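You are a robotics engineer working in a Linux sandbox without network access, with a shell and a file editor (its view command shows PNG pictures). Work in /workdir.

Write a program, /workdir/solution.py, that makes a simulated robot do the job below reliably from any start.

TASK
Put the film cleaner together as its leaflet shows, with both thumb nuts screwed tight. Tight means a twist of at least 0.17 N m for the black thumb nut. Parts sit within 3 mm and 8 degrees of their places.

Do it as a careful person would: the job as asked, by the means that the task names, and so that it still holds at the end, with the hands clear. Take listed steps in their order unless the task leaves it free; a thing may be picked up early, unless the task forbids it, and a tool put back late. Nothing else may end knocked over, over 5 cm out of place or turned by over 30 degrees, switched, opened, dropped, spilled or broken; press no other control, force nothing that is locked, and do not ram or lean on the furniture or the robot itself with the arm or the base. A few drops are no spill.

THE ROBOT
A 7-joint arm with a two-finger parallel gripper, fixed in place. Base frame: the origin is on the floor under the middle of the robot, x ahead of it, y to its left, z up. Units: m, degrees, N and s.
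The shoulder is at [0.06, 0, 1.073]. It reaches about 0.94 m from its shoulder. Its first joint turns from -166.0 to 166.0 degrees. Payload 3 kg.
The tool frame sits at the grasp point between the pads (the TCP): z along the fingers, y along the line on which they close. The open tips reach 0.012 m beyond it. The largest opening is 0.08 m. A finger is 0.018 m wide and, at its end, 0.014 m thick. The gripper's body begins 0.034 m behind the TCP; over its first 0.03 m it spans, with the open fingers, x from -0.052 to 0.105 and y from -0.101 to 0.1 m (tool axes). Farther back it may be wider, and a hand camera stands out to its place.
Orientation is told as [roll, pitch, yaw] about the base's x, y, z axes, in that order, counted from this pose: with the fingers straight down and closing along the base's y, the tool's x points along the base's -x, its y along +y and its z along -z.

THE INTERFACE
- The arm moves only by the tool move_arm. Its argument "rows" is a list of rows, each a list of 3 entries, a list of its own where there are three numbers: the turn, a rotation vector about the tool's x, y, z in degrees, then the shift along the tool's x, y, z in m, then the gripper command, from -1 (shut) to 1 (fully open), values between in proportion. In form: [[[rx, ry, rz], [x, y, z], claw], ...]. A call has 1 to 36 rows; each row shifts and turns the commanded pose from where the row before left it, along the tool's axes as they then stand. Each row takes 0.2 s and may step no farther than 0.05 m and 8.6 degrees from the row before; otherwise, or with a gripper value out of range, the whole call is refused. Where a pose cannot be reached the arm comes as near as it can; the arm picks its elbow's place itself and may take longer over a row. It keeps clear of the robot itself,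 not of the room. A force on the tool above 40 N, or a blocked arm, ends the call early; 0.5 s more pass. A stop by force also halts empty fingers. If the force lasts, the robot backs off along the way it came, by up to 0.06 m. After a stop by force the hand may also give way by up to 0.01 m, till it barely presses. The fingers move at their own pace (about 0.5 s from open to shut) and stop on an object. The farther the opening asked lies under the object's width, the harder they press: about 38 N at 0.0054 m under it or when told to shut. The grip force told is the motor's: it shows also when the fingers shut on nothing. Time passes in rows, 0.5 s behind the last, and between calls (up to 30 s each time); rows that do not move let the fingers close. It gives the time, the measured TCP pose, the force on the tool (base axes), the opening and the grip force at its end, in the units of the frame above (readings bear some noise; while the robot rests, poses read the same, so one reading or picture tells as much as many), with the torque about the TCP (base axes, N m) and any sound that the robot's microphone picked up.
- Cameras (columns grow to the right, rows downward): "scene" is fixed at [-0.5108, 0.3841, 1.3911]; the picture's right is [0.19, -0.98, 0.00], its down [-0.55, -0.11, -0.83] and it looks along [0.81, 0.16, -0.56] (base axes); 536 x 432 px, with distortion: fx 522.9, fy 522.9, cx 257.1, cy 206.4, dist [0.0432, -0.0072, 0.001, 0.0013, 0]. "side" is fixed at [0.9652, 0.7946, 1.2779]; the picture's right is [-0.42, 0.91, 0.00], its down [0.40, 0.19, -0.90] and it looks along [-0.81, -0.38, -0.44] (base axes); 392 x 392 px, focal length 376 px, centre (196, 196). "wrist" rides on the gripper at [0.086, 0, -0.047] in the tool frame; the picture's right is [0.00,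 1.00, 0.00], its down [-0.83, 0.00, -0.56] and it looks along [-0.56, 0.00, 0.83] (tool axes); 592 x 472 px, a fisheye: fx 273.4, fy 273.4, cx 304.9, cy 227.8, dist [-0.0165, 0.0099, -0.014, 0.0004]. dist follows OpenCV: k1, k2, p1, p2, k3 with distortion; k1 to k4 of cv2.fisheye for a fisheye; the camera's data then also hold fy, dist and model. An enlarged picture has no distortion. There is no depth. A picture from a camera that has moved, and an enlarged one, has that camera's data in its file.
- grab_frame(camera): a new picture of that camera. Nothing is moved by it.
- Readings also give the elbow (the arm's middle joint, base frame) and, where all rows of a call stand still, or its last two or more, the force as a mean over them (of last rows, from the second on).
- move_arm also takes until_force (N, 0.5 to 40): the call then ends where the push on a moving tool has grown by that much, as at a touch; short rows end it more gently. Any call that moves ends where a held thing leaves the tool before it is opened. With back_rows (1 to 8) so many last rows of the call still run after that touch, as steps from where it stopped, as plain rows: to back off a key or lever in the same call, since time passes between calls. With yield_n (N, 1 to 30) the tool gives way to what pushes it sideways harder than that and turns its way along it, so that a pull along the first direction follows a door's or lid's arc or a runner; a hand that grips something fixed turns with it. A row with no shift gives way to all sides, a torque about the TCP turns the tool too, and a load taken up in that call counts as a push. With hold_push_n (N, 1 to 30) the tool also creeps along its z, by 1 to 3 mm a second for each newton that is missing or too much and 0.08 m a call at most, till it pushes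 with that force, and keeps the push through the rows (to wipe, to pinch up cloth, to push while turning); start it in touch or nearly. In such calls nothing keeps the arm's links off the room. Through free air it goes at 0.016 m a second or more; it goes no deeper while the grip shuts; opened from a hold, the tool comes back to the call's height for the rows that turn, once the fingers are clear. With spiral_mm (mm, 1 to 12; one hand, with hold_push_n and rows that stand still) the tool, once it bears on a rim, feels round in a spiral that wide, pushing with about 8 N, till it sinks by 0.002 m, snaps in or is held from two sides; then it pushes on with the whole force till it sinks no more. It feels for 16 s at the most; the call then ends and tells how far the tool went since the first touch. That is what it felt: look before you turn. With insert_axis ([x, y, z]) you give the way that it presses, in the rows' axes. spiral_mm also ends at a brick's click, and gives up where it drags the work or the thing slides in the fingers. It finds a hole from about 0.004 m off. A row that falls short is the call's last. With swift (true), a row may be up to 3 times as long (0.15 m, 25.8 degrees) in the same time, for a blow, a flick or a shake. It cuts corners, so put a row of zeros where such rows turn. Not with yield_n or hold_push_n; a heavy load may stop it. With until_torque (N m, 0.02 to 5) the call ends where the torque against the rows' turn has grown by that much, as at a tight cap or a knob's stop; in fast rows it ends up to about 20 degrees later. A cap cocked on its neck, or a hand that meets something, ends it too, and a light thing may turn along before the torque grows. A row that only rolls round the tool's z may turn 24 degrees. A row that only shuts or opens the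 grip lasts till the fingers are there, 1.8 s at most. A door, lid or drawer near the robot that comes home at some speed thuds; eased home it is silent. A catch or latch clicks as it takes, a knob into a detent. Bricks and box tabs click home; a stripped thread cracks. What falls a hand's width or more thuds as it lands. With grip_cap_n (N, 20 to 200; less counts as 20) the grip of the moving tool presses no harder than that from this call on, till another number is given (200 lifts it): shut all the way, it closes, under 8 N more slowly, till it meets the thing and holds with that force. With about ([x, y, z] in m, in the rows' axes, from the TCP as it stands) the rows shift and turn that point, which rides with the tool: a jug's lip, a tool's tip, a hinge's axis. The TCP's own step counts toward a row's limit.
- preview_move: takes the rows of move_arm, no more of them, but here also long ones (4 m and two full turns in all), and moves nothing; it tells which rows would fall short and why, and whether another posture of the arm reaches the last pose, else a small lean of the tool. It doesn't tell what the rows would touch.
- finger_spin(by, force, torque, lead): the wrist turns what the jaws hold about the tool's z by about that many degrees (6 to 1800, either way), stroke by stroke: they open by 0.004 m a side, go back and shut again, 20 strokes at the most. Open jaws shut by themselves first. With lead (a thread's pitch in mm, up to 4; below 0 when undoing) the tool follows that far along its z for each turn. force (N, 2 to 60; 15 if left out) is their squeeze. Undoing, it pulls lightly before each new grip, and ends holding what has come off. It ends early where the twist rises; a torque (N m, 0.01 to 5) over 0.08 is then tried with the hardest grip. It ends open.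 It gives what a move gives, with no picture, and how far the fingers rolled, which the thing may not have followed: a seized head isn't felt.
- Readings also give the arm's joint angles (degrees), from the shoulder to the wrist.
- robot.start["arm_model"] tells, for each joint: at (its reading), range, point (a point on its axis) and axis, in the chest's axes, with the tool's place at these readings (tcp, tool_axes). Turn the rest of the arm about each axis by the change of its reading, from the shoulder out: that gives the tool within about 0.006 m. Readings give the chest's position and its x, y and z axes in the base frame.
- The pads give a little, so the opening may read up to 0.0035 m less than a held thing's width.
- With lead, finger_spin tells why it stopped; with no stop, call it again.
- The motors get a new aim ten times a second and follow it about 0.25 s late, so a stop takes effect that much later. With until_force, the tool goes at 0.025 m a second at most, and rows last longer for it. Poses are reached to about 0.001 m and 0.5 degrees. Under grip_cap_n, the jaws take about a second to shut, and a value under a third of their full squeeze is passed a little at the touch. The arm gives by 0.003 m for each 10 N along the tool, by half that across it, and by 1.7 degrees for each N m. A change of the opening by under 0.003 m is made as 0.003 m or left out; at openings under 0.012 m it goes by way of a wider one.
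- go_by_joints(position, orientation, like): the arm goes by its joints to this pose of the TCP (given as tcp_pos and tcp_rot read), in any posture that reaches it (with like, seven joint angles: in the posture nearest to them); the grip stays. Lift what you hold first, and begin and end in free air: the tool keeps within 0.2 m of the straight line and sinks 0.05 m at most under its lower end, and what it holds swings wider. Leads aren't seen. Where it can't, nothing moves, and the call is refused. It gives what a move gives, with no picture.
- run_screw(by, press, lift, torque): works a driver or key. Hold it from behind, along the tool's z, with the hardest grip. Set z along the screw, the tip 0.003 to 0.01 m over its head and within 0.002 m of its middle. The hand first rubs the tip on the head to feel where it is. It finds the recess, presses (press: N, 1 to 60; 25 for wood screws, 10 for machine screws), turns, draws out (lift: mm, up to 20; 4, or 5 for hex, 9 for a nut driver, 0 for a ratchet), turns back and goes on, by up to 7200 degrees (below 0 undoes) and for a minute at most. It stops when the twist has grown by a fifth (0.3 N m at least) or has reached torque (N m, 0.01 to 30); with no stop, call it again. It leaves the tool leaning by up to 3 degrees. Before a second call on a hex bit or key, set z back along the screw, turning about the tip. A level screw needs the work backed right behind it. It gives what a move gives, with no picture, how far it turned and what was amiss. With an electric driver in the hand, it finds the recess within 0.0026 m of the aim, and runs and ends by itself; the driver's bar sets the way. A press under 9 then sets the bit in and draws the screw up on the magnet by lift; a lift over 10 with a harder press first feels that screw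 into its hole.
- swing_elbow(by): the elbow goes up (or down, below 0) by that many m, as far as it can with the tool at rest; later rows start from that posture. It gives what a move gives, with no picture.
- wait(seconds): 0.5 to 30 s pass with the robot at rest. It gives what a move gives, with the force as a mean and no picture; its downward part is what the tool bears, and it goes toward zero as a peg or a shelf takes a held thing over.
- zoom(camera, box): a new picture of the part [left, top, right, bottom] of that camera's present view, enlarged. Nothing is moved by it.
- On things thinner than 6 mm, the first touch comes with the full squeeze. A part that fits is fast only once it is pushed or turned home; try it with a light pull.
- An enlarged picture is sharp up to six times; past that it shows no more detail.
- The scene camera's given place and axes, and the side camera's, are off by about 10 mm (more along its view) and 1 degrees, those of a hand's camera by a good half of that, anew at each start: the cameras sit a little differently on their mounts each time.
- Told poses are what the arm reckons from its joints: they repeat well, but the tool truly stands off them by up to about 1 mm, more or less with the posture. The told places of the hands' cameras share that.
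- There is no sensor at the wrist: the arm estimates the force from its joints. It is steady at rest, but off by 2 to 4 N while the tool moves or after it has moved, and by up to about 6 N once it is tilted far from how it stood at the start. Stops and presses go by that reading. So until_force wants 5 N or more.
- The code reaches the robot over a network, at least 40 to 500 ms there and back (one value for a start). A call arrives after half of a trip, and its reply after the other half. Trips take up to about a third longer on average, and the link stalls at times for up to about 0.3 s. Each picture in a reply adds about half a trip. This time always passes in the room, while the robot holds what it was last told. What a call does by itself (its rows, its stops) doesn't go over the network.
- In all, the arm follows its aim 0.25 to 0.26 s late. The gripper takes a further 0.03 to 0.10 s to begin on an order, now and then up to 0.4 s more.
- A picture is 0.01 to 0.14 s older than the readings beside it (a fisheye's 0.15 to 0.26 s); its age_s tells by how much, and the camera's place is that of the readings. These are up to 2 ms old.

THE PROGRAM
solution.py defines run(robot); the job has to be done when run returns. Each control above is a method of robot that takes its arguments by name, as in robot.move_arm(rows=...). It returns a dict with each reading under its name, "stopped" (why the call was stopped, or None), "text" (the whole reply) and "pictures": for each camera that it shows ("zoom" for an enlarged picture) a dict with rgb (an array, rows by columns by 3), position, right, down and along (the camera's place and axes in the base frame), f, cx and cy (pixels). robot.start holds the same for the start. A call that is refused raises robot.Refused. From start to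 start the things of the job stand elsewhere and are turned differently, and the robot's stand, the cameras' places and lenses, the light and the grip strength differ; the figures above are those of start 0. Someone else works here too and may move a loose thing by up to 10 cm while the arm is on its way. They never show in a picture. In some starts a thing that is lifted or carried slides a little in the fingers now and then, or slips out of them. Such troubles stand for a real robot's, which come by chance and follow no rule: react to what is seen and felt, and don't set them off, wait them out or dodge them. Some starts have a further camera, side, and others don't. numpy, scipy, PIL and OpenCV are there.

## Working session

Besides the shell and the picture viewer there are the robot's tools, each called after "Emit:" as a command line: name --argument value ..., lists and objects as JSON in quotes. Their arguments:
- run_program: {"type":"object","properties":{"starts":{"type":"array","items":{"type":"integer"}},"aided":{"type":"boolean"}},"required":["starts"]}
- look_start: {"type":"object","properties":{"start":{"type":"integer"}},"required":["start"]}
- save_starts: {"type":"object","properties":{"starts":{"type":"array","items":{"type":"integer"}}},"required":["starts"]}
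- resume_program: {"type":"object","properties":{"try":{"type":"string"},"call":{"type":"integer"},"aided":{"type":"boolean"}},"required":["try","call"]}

Start 0 reads:
t: 0.0
tcp_pos: [0.402, 0.2718, 1.1051]
tcp_rot: [0.0, 0.0, 0.1]
wrist_force: [0.0, 0.0, 0.0]
torque: [0.0, 0.0, 0.0]
finger_gap: 0.08
grip_force: 0.1
joint angles: [36.1, -20.7, 2.2, 135.4, 0.9, 65.3, 37.7]
elbow: [0.0299, -0.0179, 1.398]
chest position: [0.0001, 0.0001, 1.073]
chest axes: [[1.0, 0.0004, 0.0], [-0.0004, 1.0, 0.0], [0.0, 0.0, 1.0]]
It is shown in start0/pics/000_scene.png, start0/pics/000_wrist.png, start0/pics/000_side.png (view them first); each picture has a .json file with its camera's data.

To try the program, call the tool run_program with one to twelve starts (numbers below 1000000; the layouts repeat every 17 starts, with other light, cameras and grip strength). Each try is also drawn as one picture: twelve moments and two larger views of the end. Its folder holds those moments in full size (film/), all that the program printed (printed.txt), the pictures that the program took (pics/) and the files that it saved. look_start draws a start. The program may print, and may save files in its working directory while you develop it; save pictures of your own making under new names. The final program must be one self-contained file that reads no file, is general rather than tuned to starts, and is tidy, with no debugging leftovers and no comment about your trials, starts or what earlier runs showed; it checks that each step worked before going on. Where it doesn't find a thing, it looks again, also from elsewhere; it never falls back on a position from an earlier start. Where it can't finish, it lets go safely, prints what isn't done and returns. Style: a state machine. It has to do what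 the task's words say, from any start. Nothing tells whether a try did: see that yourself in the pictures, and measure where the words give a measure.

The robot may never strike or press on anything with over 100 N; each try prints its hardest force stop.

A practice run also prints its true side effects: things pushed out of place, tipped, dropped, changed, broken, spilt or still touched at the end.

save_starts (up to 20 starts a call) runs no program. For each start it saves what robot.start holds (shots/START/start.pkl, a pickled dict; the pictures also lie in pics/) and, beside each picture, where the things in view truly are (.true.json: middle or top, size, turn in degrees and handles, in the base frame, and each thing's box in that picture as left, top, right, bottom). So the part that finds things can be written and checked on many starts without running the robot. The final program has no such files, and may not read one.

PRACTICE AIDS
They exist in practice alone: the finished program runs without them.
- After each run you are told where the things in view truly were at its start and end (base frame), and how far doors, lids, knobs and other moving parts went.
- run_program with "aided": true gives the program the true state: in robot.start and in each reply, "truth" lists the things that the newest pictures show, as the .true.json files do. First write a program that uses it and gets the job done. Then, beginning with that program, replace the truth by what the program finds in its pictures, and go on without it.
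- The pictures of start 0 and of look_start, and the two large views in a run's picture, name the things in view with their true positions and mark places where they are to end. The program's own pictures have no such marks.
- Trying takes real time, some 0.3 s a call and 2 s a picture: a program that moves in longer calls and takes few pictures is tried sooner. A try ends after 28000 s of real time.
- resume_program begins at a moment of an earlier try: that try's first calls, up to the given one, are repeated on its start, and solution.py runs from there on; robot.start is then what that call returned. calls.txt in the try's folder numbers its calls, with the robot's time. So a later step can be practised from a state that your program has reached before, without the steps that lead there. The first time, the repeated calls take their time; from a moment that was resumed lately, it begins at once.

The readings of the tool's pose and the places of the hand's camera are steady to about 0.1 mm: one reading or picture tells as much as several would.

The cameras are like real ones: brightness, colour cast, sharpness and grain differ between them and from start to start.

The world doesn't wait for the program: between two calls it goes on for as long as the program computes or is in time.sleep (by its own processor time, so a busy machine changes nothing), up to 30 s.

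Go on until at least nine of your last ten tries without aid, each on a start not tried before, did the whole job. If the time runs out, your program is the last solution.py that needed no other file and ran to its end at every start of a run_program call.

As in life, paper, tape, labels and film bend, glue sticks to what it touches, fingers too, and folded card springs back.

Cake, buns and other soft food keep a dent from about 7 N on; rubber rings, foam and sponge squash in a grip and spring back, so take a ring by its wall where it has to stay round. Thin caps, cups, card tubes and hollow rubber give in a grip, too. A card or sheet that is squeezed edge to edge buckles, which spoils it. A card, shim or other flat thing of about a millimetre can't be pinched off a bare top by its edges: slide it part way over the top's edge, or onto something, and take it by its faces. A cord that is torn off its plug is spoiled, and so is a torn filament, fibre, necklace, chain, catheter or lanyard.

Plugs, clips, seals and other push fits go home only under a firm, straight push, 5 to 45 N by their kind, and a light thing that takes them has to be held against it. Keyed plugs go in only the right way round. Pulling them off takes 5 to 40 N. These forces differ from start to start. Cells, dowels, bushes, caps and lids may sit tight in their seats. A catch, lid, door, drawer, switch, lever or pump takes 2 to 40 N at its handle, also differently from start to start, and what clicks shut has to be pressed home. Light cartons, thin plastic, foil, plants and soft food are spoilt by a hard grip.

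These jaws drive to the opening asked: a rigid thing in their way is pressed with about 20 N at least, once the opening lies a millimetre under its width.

```bash
cd /workdir; ls -laR . | head -50; cat start0/pics/*.json; nproc; free -g; python3 -c "import cv2, scipy, numpy; print(cv2.__version__, scipy.__version__, numpy.__version__)"
```

```text
.:
total 16
drwxr-xr-x  4 agent agent 4096 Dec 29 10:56 .
drwxr-xr-x 22 root  root  4096 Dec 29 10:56 ..
drwxr-xr-x  2 agent agent 4096 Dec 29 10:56 pics
drwxr-xr-x  3 agent agent 4096 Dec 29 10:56 start0

./pics:
total 8
drwxr-xr-x 2 agent agent 4096 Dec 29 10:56 .
drwxr-xr-x 4 agent agent 4096 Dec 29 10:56 ..

./start0:
total 12
drwxr-xr-x 3 agent agent 4096 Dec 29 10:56 .
drwxr-xr-x 4 agent agent 4096 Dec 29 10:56 ..
drwxr-xr-x 2 agent agent 4096 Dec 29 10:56 pics

./start0/pics:
total 968
drwxr-xr-x 2 agent agent   4096 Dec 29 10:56 .
drwxr-xr-x 3 agent agent   4096 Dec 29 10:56 ..
-rw-r--r-- 1 agent agent    276 Jan  1  1970 000_scene.json
-rw-r--r-- 1 agent agent 331076 Jan  1  1970 000_scene.png
-rw-r--r-- 1 agent agent    198 Jan  1  1970 000_side.json
-rw-r--r-- 1 agent agent 233236 Jan  1  1970 000_side.png
-rw-r--r-- 1 agent agent    270 Jan  1  1970 000_wrist.json
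-rw-r--r-- 1 agent agent 402396 Jan  1  1970 000_wrist.png
{"position": [-0.5108, 0.3841, 1.3911], "right": [0.1884, -0.9821, 0.0], "down": [-0.5512, -0.1057, -0.8277], "along": [0.8128, 0.1559, -0.5612], "f": 522.9, "cx": 257.1, "cy": 206.4, "fy": 522.9, "dist": [0.0432, -0.0072, 0.001, 0.0013, 0], "model": "radial", "age_s": 0.098}{"position": [0.9652, 0.7946, 1.2779], "right": [-0.4207, 0.9072, 0.0], "down": [0.4013, 0.1861, -0.8969], "along": [-0.8136, -0.3773, -0.4423], "f": 376.3, "cx": 196.0, "cy": 196.0, "age_s": 0.124}{"position": [0.3156, 0.272, 1.1529], "right": [-0.0011, 1.0, 0.0012], "down": [0.8266, 0.0002, 0.5627], "along": [0.5627, 0.0017, -0.8266], "f": 273.4, "cx": 304.9, "cy": 227.8, "fy": 273.4, "dist": [-0.0165, 0.0099, -0.014, 0.0004], "model": "fisheye", "age_s": 0.213}2
               total        used        free      shared  buff/cache   available
Mem:               3           0           3           0           0           3
Swap:              0           0           0
4.12.0 1.16.1 2.3.5
```

View /workdir/start0/pics/000_scene.png

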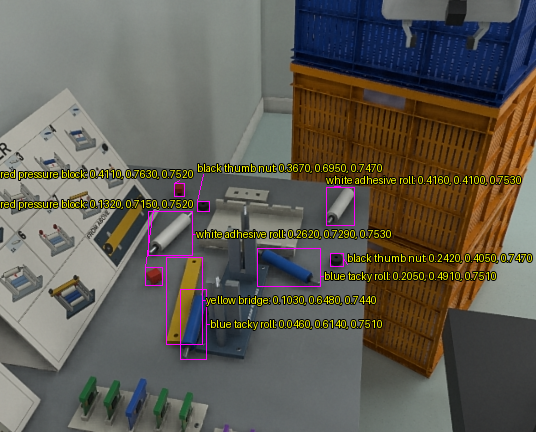

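View /workdir/start0/pics/000_wrist.png

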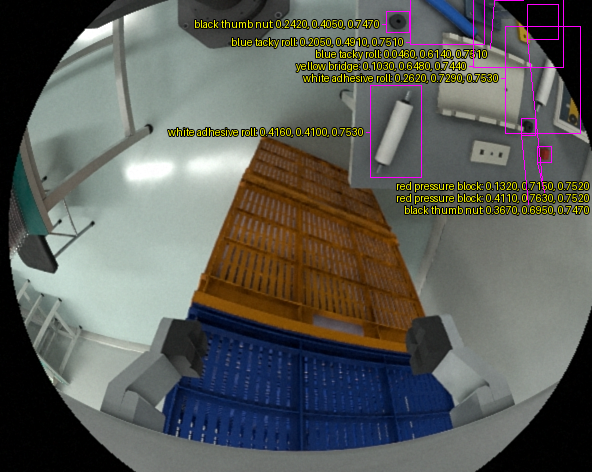

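View /workdir/start0/pics/000_side.png

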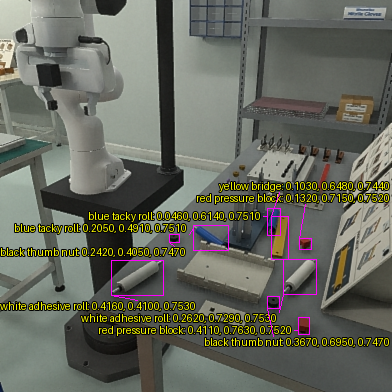

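Emit:
save_starts --starts '[0,1,2,3,4,5,6,7,8,9,10,11,12,13,14,15,16]'

```text
shots/0: start.pkl, pics/000_scene.true.json, pics/000_wrist.true.json, pics/000_side.true.json
shots/1: start.pkl, pics/000_scene.true.json, pics/000_wrist.true.json, pics/000_side.true.json
shots/2: start.pkl, pics/000_scene.true.json, pics/000_wrist.true.json, pics/000_side.true.json
shots/3: start.pkl, pics/000_scene.true.json, pics/000_wrist.true.json, pics/000_side.true.json
shots/4: start.pkl, pics/000_scene.true.json, pics/000_wrist.true.json, pics/000_side.true.json
shots/5: start.pkl, pics/000_scene.true.json, pics/000_wrist.true.json, pics/000_side.true.json
shots/6: start.pkl, pics/000_scene.true.json, pics/000_wrist.true.json, pics/000_side.true.json
shots/7: start.pkl, pics/000_scene.true.json, pics/000_wrist.true.json, pics/000_side.true.json
shots/8: start.pkl, pics/000_scene.true.json, pics/000_wrist.true.json, pics/000_side.true.json
shots/9: start.pkl, pics/000_scene.true.json, pics/000_wrist.true.json, pics/000_side.true.json
shots/10: start.pkl, pics/000_scene.true.json, pics/000_wrist.true.json, pics/000_side.true.json
shots/11: start.pkl, pics/000_scene.true.json, pics/000_wrist.true.json, pics/000_side.true.json
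shots/12: start.pkl, pics/000_scene.true.json, pics/000_wrist.true.json, pics/000_side.true.json
shots/13: start.pkl, pics/000_scene.true.json, pics/000_wrist.true.json, pics/000_side.true.json
shots/14: start.pkl, pics/000_scene.true.json, pics/000_wrist.true.json, pics/000_side.true.json
shots/15: start.pkl, pics/000_scene.true.json, pics/000_wrist.true.json, pics/000_side.true.json
shots/16: start.pkl, pics/000_scene.true.json, pics/000_wrist.true.json, pics/000_side.true.json
```

```bash
cd /workdir; cat > solution.py <<'EOF'
import numpy as np, pickle
def run(robot):
    s = robot.start
    print({k:v for k,v in s.items() if k!='pictures'})
    r = robot.zoom(camera='scene', box=[0,80,180,380])
    print(r['text'])
    r = robot.zoom(camera='scene', box=[0,80,120,200])
    r = robot.zoom(camera='scene', box=[0,170,150,290])
    r = robot.zoom(camera='scene', box=[0,260,130,380])
    r = robot.zoom(camera='scene', box=[140,170,360,380])
    r = robot.zoom(camera='scene', box=[190,200,290,300])
    r = robot.zoom(camera='scene', box=[180,270,280,370])
    print(r['pictures']['zoom'].keys(), r['pictures']['zoom']['rgb'].shape)
    print([m for m in dir(robot) if not m.startswith('_')])
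EOF
```

```text
(no output)
```

Emit:
run_program --starts '[0]' --aided true

```text
start 0: the program ran to its end; ended at 1 s after 7 calls; force stops 0; side effects: none; picture: runs/002_start0/film.png
truly, at the start (base frame, m): white adhesive roll middle [0.416, 0.41, 0.753], turned 164.0 degrees; blue tacky roll middle [0.205, 0.491, 0.751], turned 61.0 degrees; blue tacky roll middle [0.046, 0.614, 0.751], turned -174.0 degrees; white adhesive roll middle [0.262, 0.729, 0.753], turned 165.0 degrees; red pressure block middle [0.132, 0.715, 0.752], turned -130.0 degrees; red pressure block middle [0.411, 0.763, 0.752], turned -79.0 degrees; yellow bridge middle [0.103, 0.648, 0.744], turned 8.0 degrees; black thumb nut middle [0.242, 0.405, 0.747], turned -66.0 degrees; black thumb nut middle [0.367, 0.695, 0.747], turned 90.0 degrees
truly, at the end (base frame, m): white adhesive roll middle [0.416, 0.41, 0.753], turned 164.0 degrees; blue tacky roll middle [0.205, 0.491, 0.751], turned 61.0 degrees; blue tacky roll middle [0.046, 0.614, 0.751], turned -174.0 degrees; white adhesive roll middle [0.262, 0.729, 0.753], turned 165.0 degrees; red pressure block middle [0.132, 0.715, 0.752], turned -130.0 degrees; red pressure block middle [0.411, 0.763, 0.752], turned -79.0 degrees; yellow bridge middle [0.103, 0.648, 0.744], turned 8.0 degrees; black thumb nut middle [0.242, 0.405, 0.747], turned -66.0 degrees; black thumb nut middle [0.367, 0.695, 0.747], turned 90.0 degrees
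ger_gap': 0.08, 'grip_force': 0.1, 'joint angles': [36.1, -20.7, 2.2, 135.4, 0.9, 65.3, 37.7], 'elbow': [0.0299, -0.0179, 1.398], 'chest position': [0.0001, 0.0001, 1.073], 'chest axes': [[1.0, 0.0004, 0.0], [-0.0004, 1.0, 0.0], [0.0, 0.0, 1.0]], 'truth': [{'name': 'white adhesive roll', 'centre': [0.416, 0.41, 0.753], 'size': [0.144, 0.026, 0.026], 'yaw': 164.0, 'tilt': 6, 'foot_top_z': [0.739, 0.767]}, {'name': 'blue tacky roll', 'centre': [0.205, 0.491, 0.751], 'size': [0.144, 0.022, 0.022], 'yaw': 61.0, 'tilt': 141, 'foot_top_z': [0.735, 0.766]}, {'name': 'blue tacky roll', 'centre': [0.046, 0.614, 0.751], 'size': [0.144, 0.022, 0.022], 'yaw': -174.0, 'tilt': 75, 'foot_top_z': [0.737, 0.764]}, {'name': 'white adhesive roll', 'centre': [0.262, 0.729, 0.753], 'size': [0.144, 0.026, 0.026], 'yaw': 165.0, 'tilt': 6, 'foot_top_z': [0.739, 0.767]}, {'name': 'red pressure block', 'centre': [0.132, 0.715, 0.752], 'size': [0.017, 0.022, 0.024], 'yaw': -130.0, 'tilt': 0, 'foot_top_z': [0.74, 0.764]}, {'name': 'red pressure block', 'centre': [0.411, 0.763, 0.752], 'size': [0.017, 0.022, 0.024], 'yaw': -79.0, 'tilt': 0, 'foot_top_z': [0.74, 0.764]}, {'name': 'yellow bridge', 'centre': [0.103, 0.648, 0.744], 'size': [0.198, 0.026, 0.008], 'yaw': 8.0, 'tilt': 0, 'foot_top_z': [0.74, 0.748]}, {'name': 'black thumb nut', 'centre': [0.242, 0.405, 0.747], 'size': [0.024, 0.024, 0.015], 'yaw': -66.0, 'tilt': 0, 'foot_top_z': [0.74, 0.755]}, {'name': 'black thumb nut', 'centre': [0.367, 0.695, 0.747], 'size': [0.024, 0.024, 0.015], 'yaw': 90.0, 'tilt': 0, 'foot_top_z': [0.74, 0.755]}], 'arm_model': {'at': [36.07, -20.73, 2.15, 135.43, 0.87, 65.25, 37.66], 'range': [[-164.0, 164.0], [-99.0, 99.0], [-164.0, 164.0], [6.0, 174.0], [-164.0, 164.0], [-33.0, 179.0], [-209.0, 119.0]], 'point':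 [[0.06, 0.0, 0.0], [0.06, 0.0, 0.0], [-0.0304, -0.0659, 0.2955], [0.0301, -0.018, 0.3247], [0.3325, 0.2176, 0.2391], [0.3325, 0.2176, 0.2391], [0.4021, 0.2715, 0.1322]], 'axis': [[0.0, 0.0, 1.0], [-0.5888, 0.8083, 0.0], [-0.2861, -0.2084, 0.9353], [-0.6168, 0.787, -0.0133], [0.7184, 0.556, -0.418], [-0.6118, 0.791, 0.0005], [0.0002, 0.0008, -1.0]], 'slides': [False, False, False, False, False, False, False], 'tcp': [0.4022, 0.2716, 0.0322], 'tool_axes': [[-1.0, -0.0011, -0.0002], [-0.0011, 1.0, 0.0008], [0.0002, 0.0008, -1.0]]}}
1.45 times; it has an f, cx and cy of its own
dict_keys(['position', 'right', 'down', 'along', 'f', 'cx', 'cy', 'age_s', 'rgb']) (434, 536, 3)
['Refused', 'start']
```

```bash
cd /workdir; ls -R runs/002_start0; cat runs/002_start0/printed.txt | cut -c1-600; cat runs/002_start0/calls.txt; cat shots/0/pics/000_scene.true.json; python3 - <<'EOF'
from PIL import Image
import glob,os
ims=[Image.open(f'shots/{i}/pics/000_scene.png') for i in range(17)]
print([i.size for i in ims])
for k in range(3):
    W=Image.new('RGB',(536*3,432*2))
    for j,im in enumerate(ims[k*6:k*6+6]):
        W.paste(im,((j%3)*536,(j//3)*432))
    W.save(f'pics/m{k}.png')
EOF
```

```text
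runs/002_start0:
calls.txt
film
film.png
pics
printed.txt
solution.py

runs/002_start0/film:
00_0s.png
01_0s.png
02_0s.png
03_0s.png
04_0s.png
05_0s.png
06_1s.png
07_1s.png
08_1s.png
09_1s.png
10_1s.png
11_1s.png

runs/002_start0/pics:
000_scene.json
000_scene.png
000_side.json
000_side.png
000_wrist.json
000_wrist.png
001_zoom.json
001_zoom.png
002_zoom.json
002_zoom.png
003_zoom.json
003_zoom.png
004_zoom.json
004_zoom.png
005_zoom.json
005_zoom.png
006_zoom.json
006_zoom.png
007_zoom.json
007_zoom.png
{'stopped': None, 'text': 't: 0.0\ntcp_pos: [0.402, 0.2718, 1.1051]\ntcp_rot: [0.0, 0.0, 0.1]\nwrist_force: [0.0, 0.0, 0.0]\ntorque: [0.0, 0.0, 0.0]\nfinger_gap: 0.08\ngrip_force: 0.1\njoint angles: [36.1, -20.7, 2.2, 135.4, 0.9, 65.3, 37.7]\nelbow: [0.0299, -0.0179, 1.398]\nchest position: [0.0001, 0.0001, 1.073]\nchest axes: [[1.0, 0.0004, 0.0], [-0.0004, 1.0, 0.0], [0.0, 0.0, 1.0]]', 't': 0.0, 'tcp_pos': [0.402, 0.2718, 1.1051], 'tcp_rot': [0.0, 0.0, 0.1], 'wrist_force': [0.0, 0.0, 0.0], 'torque': [0.0, 0.0, 0.0], 'finger_gap': 0.08, 'grip_force': 0.1, 'joint angles': [36.1, -20.7, 2.2, 135
1.45 times; it has an f, cx and cy of its own
dict_keys(['position', 'right', 'down', 'along', 'f', 'cx', 'cy', 'age_s', 'rgb']) (434, 536, 3)
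['Refused', 'start']
1 0.1 s zoom
2 0.1 s zoom
3 0.2 s zoom
4 0.3 s zoom
5 0.4 s zoom
6 0.5 s zoom
7 0.6 s zoom
{"time_s": 0.0, "things": [{"name": "white adhesive roll", "centre": [0.416, 0.41, 0.753], "size": [0.144, 0.026, 0.026], "yaw": 164.0, "tilt": 6, "foot_top_z": [0.739, 0.767], "box": [326, 187, 354, 225]}, {"name": "blue tacky roll", "centre": [0.205, 0.491, 0.751], "size": [0.144, 0.022, 0.022], "yaw": 61.0, "tilt": 141, "foot_top_z": [0.735, 0.766], "box": [257, 248, 320, 286]}, {"name": "blue tacky roll", "centre": [0.046, 0.614, 0.751], "size": [0.144, 0.022, 0.022], "yaw": -174.0, "tilt": 75, "foot_top_z": [0.737, 0.764], "box": [180, 289, 206, 359]}, {"name": "white adhesive roll", "centre": [0.262, 0.729, 0.753], "size": [0.144, 0.026, 0.026], "yaw": 165.0, "tilt": 6, "foot_top_z": [0.739, 0.767], "box": [148, 211, 192, 255]}, {"name": "red pressure block", "centre": [0.132, 0.715, 0.752], "size": [0.017, 0.022, 0.024], "yaw": -130.0, "tilt": 0, "foot_top_z": [0.74, 0.764], "box": [145, 267, 162, 285]}, {"name": "red pressure block", "centre": [0.411, 0.763, 0.752], "size": [0.017, 0.022, 0.024], "yaw": -79.0, "tilt": 0, "foot_top_z": [0.74, 0.764], "box": [174, 183, 184, 196]}, {"name": "yellow bridge", "centre": [0.103, 0.648, 0.744], "size": [0.198, 0.026, 0.008], "yaw": 8.0, "tilt": 0, "foot_top_z": [0.74, 0.748], "box": [166, 257, 202, 344]}, {"name": "black thumb nut", "centre": [0.242, 0.405, 0.747], "size": [0.024, 0.024, 0.015], "yaw": -66.0, "tilt": 0, "foot_top_z": [0.74, 0.755], "box": [330, 253, 343, 266]}, {"name": "black thumb nut", "centre": [0.367, 0.695, 0.747], "size": [0.024, 0.024, 0.015], "yaw": 90.0, "tilt": 0, "foot_top_z": [0.74, 0.755], "box": [197, 201, 209, 211]}]}[(536, 432), (536, 432), (536, 432), (536, 432), (536, 432), (536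, 432), (536, 432), (536, 432), (536, 432), (536, 432), (536, 432), (536, 432), (536, 432), (536, 432), (536, 432), (536, 432), (536, 432)]
```

View /workdir/pics/m0.png

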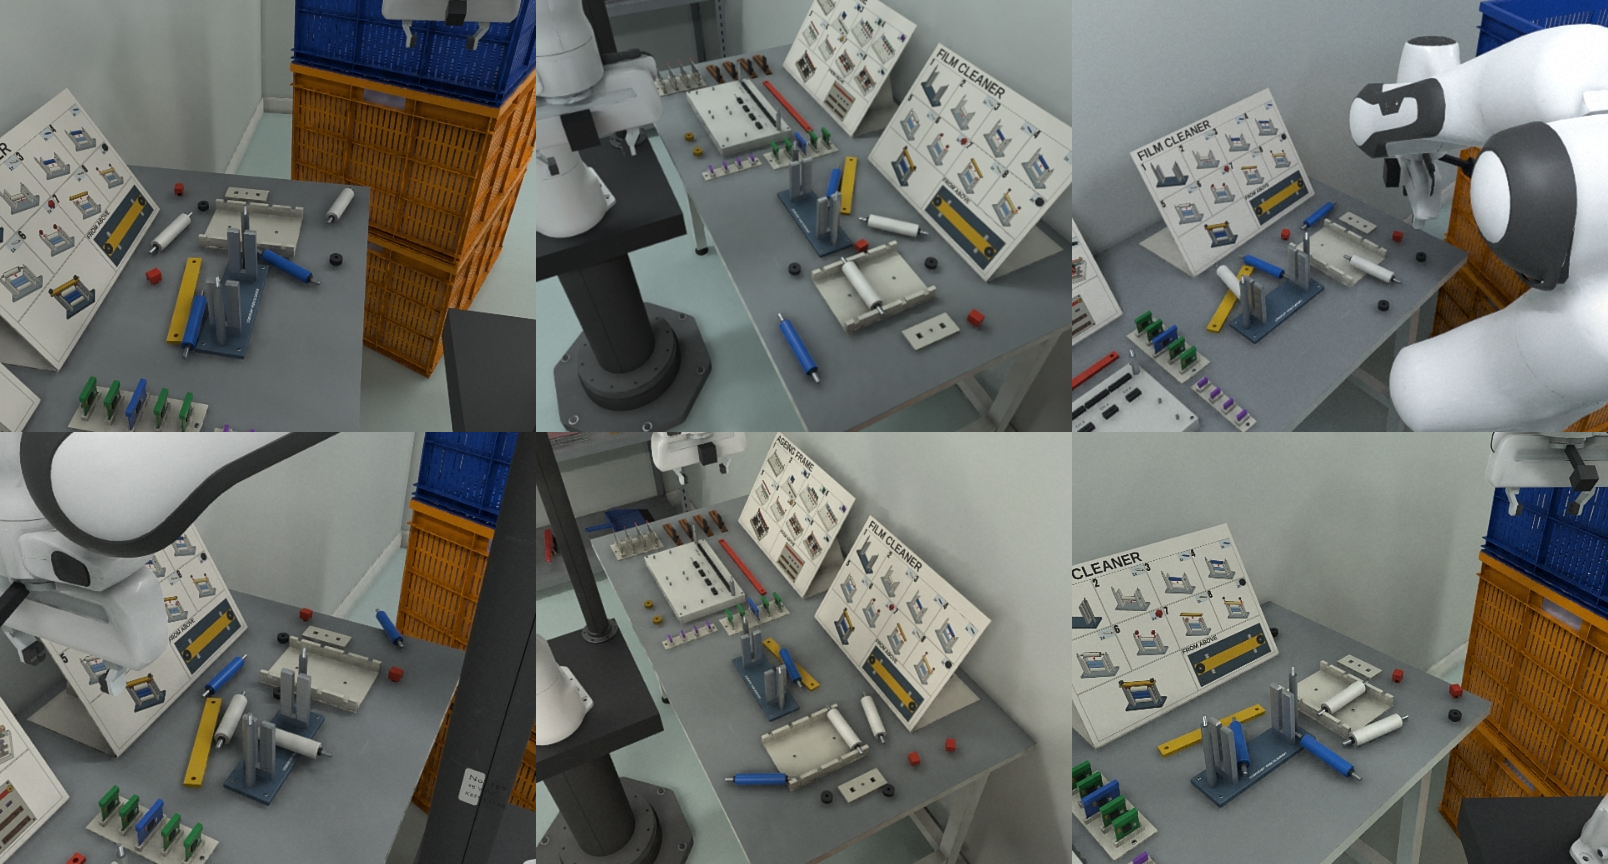

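View /workdir/pics/m1.png

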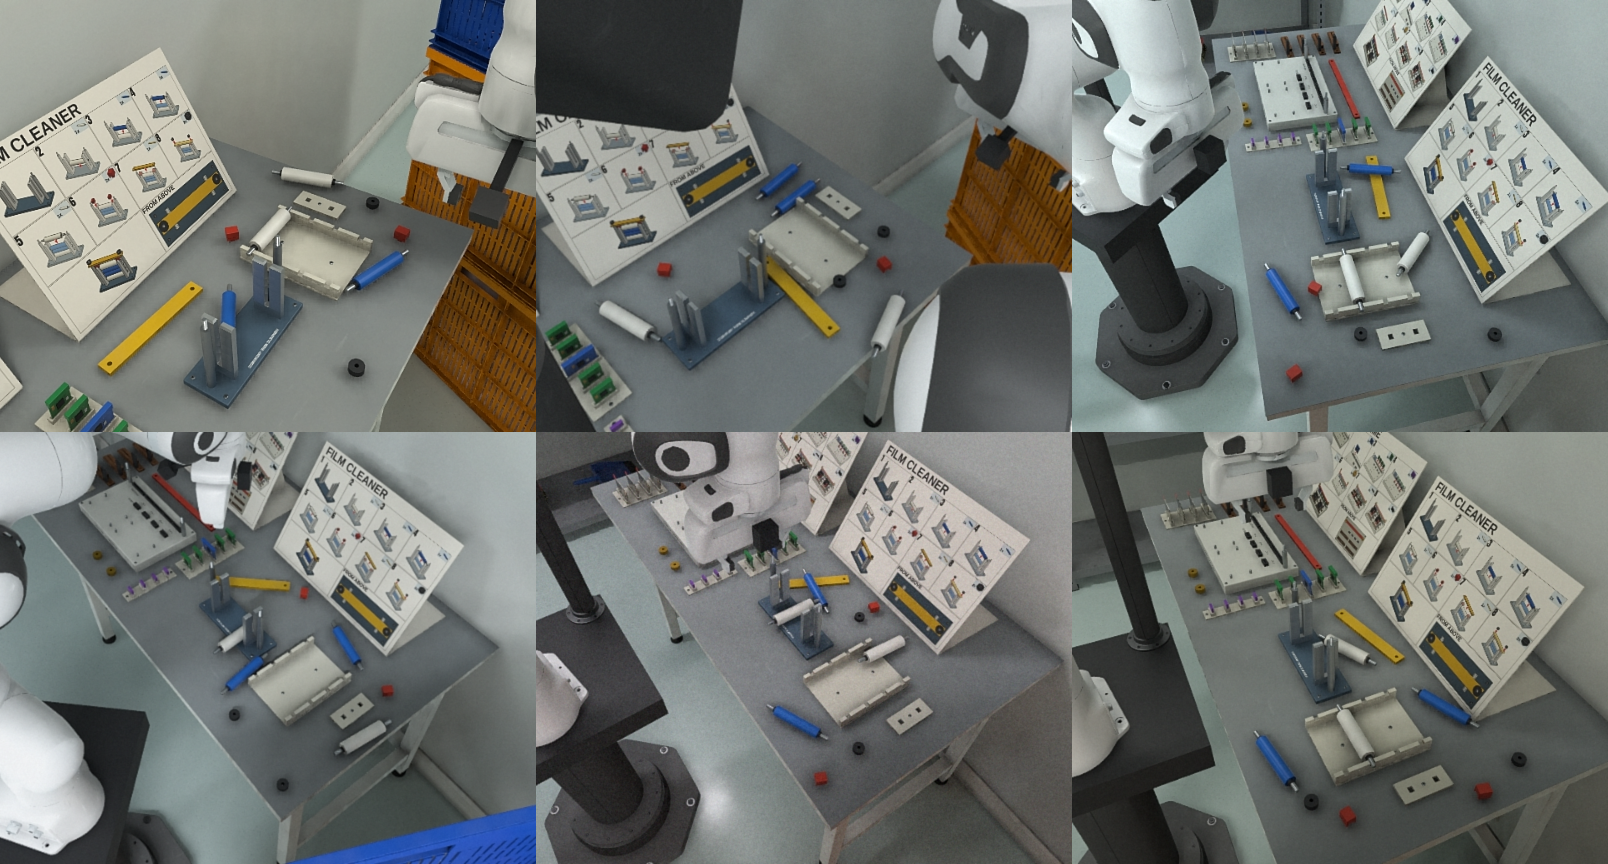

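View /workdir/pics/m2.png

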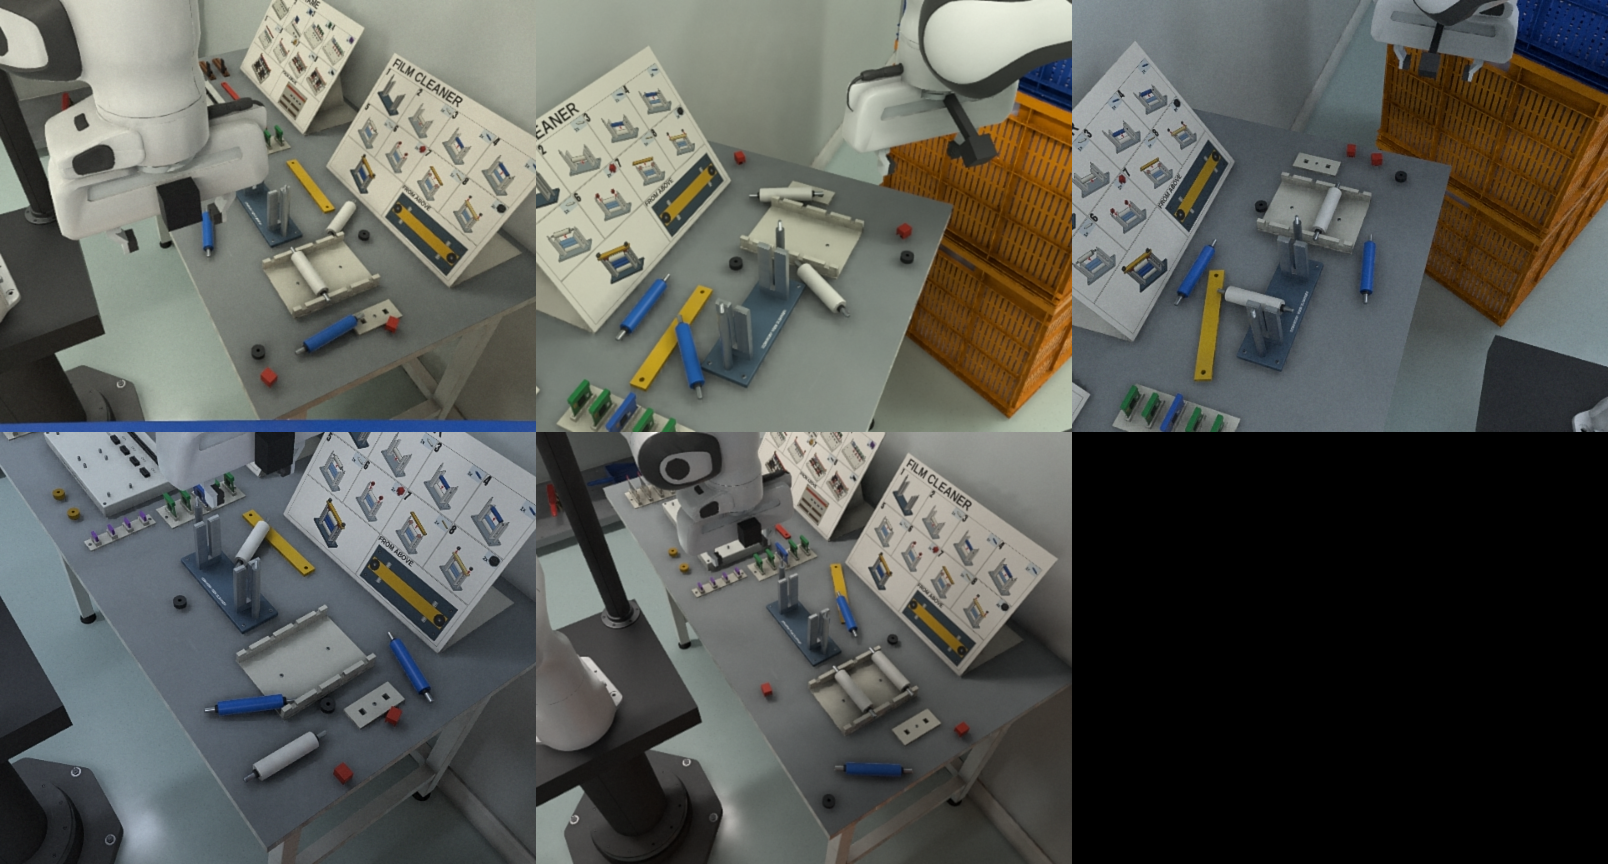

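```bash
cd /workdir; python3 - <<'EOF'
from PIL import Image
ims=[Image.open(f'runs/002_start0/pics/00{i}_zoom.png') for i in range(2,8)]
W=Image.new('RGB',(536*3,536*2))
for j,im in enumerate(ims):
    print(im.size)
    W.paste(im,((j%3)*536,(j//3)*536))
W.save('pics/z.png')
import pickle
for i in range(17):
    s=pickle.load(open(f'shots/{i}/start.pkl','rb'))
    print(i,s['tcp_pos'],s['tcp_rot'],s['joint angles'],s['chest position'],s['chest axes'][0],list(s['pictures']), s['pictures']['scene']['position'], s['arm_model']['point'][0])
    w=s['pictures']['wrist']; print('   ',{k:v for k,v in w.items() if k not in('rgb','position','right','down','along')},w['rgb'].shape)
print(s.keys())
EOF
```

```text
(536, 434)
(536, 434)
(536, 434)
(536, 434)
(536, 434)
(536, 434)
0 [0.402, 0.2718, 1.1051] [0.0, 0.0, 0.1] [36.1, -20.7, 2.2, 135.4, 0.9, 65.3, 37.7] [0.0001, 0.0001, 1.073] [1.0, 0.0004, 0.0] ['scene', 'wrist', 'side'] [-0.5108  0.3841  1.3911] [0.06, 0.0, 0.0]
    {'f': 273.4, 'cx': 304.9, 'cy': 227.8, 'fy': 273.4, 'dist': array([-0.0165,  0.0099, -0.014 ,  0.0004]), 'model': 'fisheye', 'age_s': 0.213} (472, 592, 3)
1 [0.4107, 0.077, 1.1088] [-0.1, -0.1, 0.4] [11.5, -35.6, 0.8, 146.8, 0.4, 68.8, 11.7] [0.0, 0.0, 1.0731] [1.0, 0.0, 0.0] ['scene', 'wrist', 'side'] [1.0009 0.0814 1.5115] [0.06, 0.0, 0.0]
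    {'f': 273.4, 'cx': 304.9, 'cy': 227.8, 'fy': 273.4, 'dist': array([-0.0165,  0.0099, -0.014 ,  0.0004]), 'model': 'fisheye', 'age_s': 0.226} (472, 592, 3)
2 [0.0865, -0.3783, 1.0562] [0.0, 0.0, -0.2] [-84.7, -29.0, -1.3, 149.8, -0.7, 59.1, -85.3] [-0.0, 0.0001, 1.0729] [1.0, 0.0, 0.0] ['scene', 'wrist', 'side'] [0.3121 0.4452 1.6343] [0.06, 0.0, 0.0]
    {'f': 273.4, 'cx': 304.9, 'cy': 227.8, 'fy': 273.4, 'dist': array([-0.0165,  0.0099, -0.014 ,  0.0004]), 'model': 'fisheye', 'age_s': 0.208} (472, 592, 3)
3 [-0.2156, 0.5164, 1.0976] [0.0, 0.0, 0.0] [124.5, 5.4, -6.7, 107.7, 0.7, 66.9, 117.6] [0.0, 0.0, 1.073] [1.0, 0.0004, 0.0] ['scene', 'wrist', 'side'] [-0.5104  0.1617  1.4265] [0.06, 0.0, 0.0]
    {'f': 273.4, 'cx': 304.9, 'cy': 227.8, 'fy': 273.4, 'dist': array([-0.0165,  0.0099, -0.014 ,  0.0004]), 'model': 'fisheye', 'age_s': 0.197} (472, 592, 3)
4 [-0.0922, 0.4762, 1.1408] [0.0, 0.0, 0.0] [75.5, -12.4, 29.8, 120.2, 6.5, 70.8, 102.6] [-0.0, -0.0, 1.073] [1.0, 0.0, 0.0] ['scene', 'wrist', 'side'] [1.0517 0.1003 1.7935] [0.06, 0.0, 0.0]
    {'f': 273.4, 'cx': 304.9, 'cy': 227.8, 'fy': 273.4, 'dist': array([-0.0165,  0.0099, -0.014 ,  0.0004]), 'model': 'fisheye', 'age_s': 0.181} (472, 592, 3)
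5 [0.4038, 0.0734, 1.1237] [-0.1, 0.0, 0.0] [9.8, -37.4, 1.9, 145.9, 1.1, 71.6, 11.0] [-0.0, 0.0001, 1.073] [1.0, 0.0, 0.0] ['scene', 'wrist', 'side'] [-0.4115  0.4543  1.3628] [0.06, 0.0, 0.0]
    {'f': 273.4, 'cx': 304.9, 'cy': 227.8, 'fy': 273.4, 'dist': array([-0.0165,  0.0099, -0.014 ,  0.0004]), 'model': 'fisheye', 'age_s': 0.183} (472, 592, 3)
6 [0.1689, 0.3398, 1.0727] [0.1, 0.0, 0.0] [71.0, -34.6, 1.1, 151.5, 0.7, 62.9, 71.6] [0.0001, -0.0001, 1.0729] [1.0, 0.0, 0.0] ['scene', 'wrist', 'side'] [-0.3494  0.287   1.471 ] [0.06, 0.0, 0.0]
    {'f': 273.4, 'cx': 304.9, 'cy': 227.8, 'fy': 273.4, 'dist': array([-0.0165,  0.0099, -0.014 ,  0.0004]), 'model': 'fisheye', 'age_s': 0.238} (472, 592, 3)
7 [0.4169, 0.2185, 1.1228] [0.0, 0.0, 0.0] [29.0, -24.7, 2.2, 136.3, 1.0, 68.4, 30.6] [0.0001, -0.0, 1.073] [1.0, 0.0, 0.0] ['scene', 'wrist', 'side'] [-0.1425  0.0171  1.5984] [0.06, 0.0, 0.0]
    {'f': 273.4, 'cx': 304.9, 'cy': 227.8, 'fy': 273.4, 'dist': array([-0.0165,  0.0099, -0.014 ,  0.0004]), 'model': 'fisheye', 'age_s': 0.217} (472, 592, 3)
8 [0.4588, -0.091, 1.0713] [0.0, 0.0, 0.0] [-12.0, -24.1, -0.8, 143.6, -0.4, 60.6, -12.5] [-0.0001, 0.0001, 1.0729] [1.0, 0.0, 0.0] ['scene', 'wrist', 'side'] [ 0.8734 -0.4066  1.5624] [0.06, 0.0, 0.0]
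    {'f': 273.4, 'cx': 304.9, 'cy': 227.8, 'fy': 273.4, 'dist': array([-0.0165,  0.0099, -0.014 ,  0.0004]), 'model': 'fisheye', 'age_s': 0.173} (472, 592, 3)
9 [0.3141, 0.4493, 1.1362] [0.0, 0.0, 0.0] [59.8, -7.7, 0.6, 117.8, 0.1, 69.9, 60.4] [0.0, -0.0, 1.073] [1.0, 0.0, 0.0] ['scene', 'wrist', 'side'] [ 0.489  -0.3808  1.8944] [0.06, 0.0, 0.0]
    {'f': 273.4, 'cx': 304.9, 'cy': 227.8, 'fy': 273.4, 'dist': array([-0.0165,  0.0099, -0.014 ,  0.0004]), 'model': 'fisheye', 'age_s': 0.195} (472, 592, 3)
10 [0.2298, 0.4223, 1.0951] [0.0, 0.0, 0.0] [67.7, -17.0, 0.3, 133.4, 0.1, 63.6, 68.0] [-0.0002, 0.0001, 1.0729] [1.0, 0.0004, 0.0] ['scene', 'wrist', 'side'] [0.7441 0.1497 1.6169] [0.06, 0.0, 0.0]
    {'f': 273.4, 'cx': 304.9, 'cy': 227.8, 'fy': 273.4, 'dist': array([-0.0165,  0.0099, -0.014 ,  0.0004]), 'model': 'fisheye', 'age_s': 0.168} (472, 592, 3)
11 [0.022, 0.4081, 1.0906] [0.0, 0.0, 0.1] [62.6, -28.9, 29.5, 140.9, 15.2, 65.6, 82.5] [0.0, -0.0001, 1.073] [1.0, 0.0004, 0.0] ['scene', 'wrist', 'side'] [0.7672 0.1699 1.5176] [0.06, 0.0, 0.0]
    {'f': 273.4, 'cx': 304.9, 'cy': 227.8, 'fy': 273.4, 'dist': array([-0.0165,  0.0099, -0.014 ,  0.0004]), 'model': 'fisheye', 'age_s': 0.216} (472, 592, 3)
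12 [0.405, 0.3303, 1.1378] [0.0, 0.1, 0.0] [42.0, -14.5, 1.6, 124.6, 0.4, 69.9, 43.4] [0.0001, -0.0001, 1.073] [1.0, 0.0, 0.0] ['scene', 'wrist', 'side'] [0.7781 0.2653 1.5009] [0.06, 0.0, 0.0]
    {'f': 273.4, 'cx': 304.9, 'cy': 227.8, 'fy': 273.4, 'dist': array([-0.0165,  0.0099, -0.014 ,  0.0004]), 'model': 'fisheye', 'age_s': 0.239} (472, 592, 3)
13 [0.3897, 0.1289, 1.0626] [0.0, 0.0, 0.0] [25.1, -34.5, -3.5, 152.9, -2.3, 61.5, 23.3] [0.0001, -0.0, 1.0729] [1.0, -0.0002, 0.0] ['scene', 'wrist', 'side'] [-0.098   0.4721  1.473 ] [0.06, 0.0, 0.0]
    {'f': 273.4, 'cx': 304.9, 'cy': 227.8, 'fy': 273.4, 'dist': array([-0.0165,  0.0099, -0.014 ,  0.0004]), 'model': 'fisheye', 'age_s': 0.231} (472, 592, 3)
14 [0.3899, 0.4016, 1.0651] [-0.1, 0.0, 0.0] [49.8, -4.3, 0.8, 124.6, 0.0, 59.8, 50.6] [0.0002, -0.0001, 1.0729] [1.0, 0.0, 0.0] ['scene', 'wrist', 'side'] [-0.3203  0.3314  1.5893] [0.06, 0.0, 0.0]
    {'f': 273.4, 'cx': 304.9, 'cy': 227.8, 'fy': 273.4, 'dist': array([-0.0165,  0.0099, -0.014 ,  0.0004]), 'model': 'fisheye', 'age_s': 0.207} (472, 592, 3)
15 [0.2744, 0.4878, 1.1284] [0.0, 0.0, 0.0] [66.1, -4.6, 0.2, 115.5, 0.0, 69.2, 66.3] [0.0, 0.0001, 1.0731] [1.0, 0.0, 0.0] ['scene', 'wrist', 'side'] [0.7221 0.1773 1.5546] [0.06, 0.0, 0.0]
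    {'f': 273.4, 'cx': 304.9, 'cy': 227.8, 'fy': 273.4, 'dist': array([-0.0165,  0.0099, -0.014 ,  0.0004]), 'model': 'fisheye', 'age_s': 0.22} (472, 592, 3)
16 [0.107, 0.3737, 1.0523] [0.0, 0.0, 0.0] [77.3, -29.3, 5.3, 150.6, 3.1, 58.6, 80.3] [-0.0001, 0.0001, 1.073] [1.0, 0.0, 0.0] ['scene', 'wrist', 'side'] [0.7212 0.0945 1.6304] [0.06, 0.0, 0.0]
    {'f': 273.4, 'cx': 304.9, 'cy': 227.8, 'fy': 273.4, 'dist': array([-0.0165,  0.0099, -0.014 ,  0.0004]), 'model': 'fisheye', 'age_s': 0.182} (472, 592, 3)
dict_keys(['stopped', 'text', 't', 'tcp_pos', 'tcp_rot', 'wrist_force', 'torque', 'finger_gap', 'grip_force', 'joint angles', 'elbow', 'chest position', 'chest axes', 'pictures', 'arm_model'])
```

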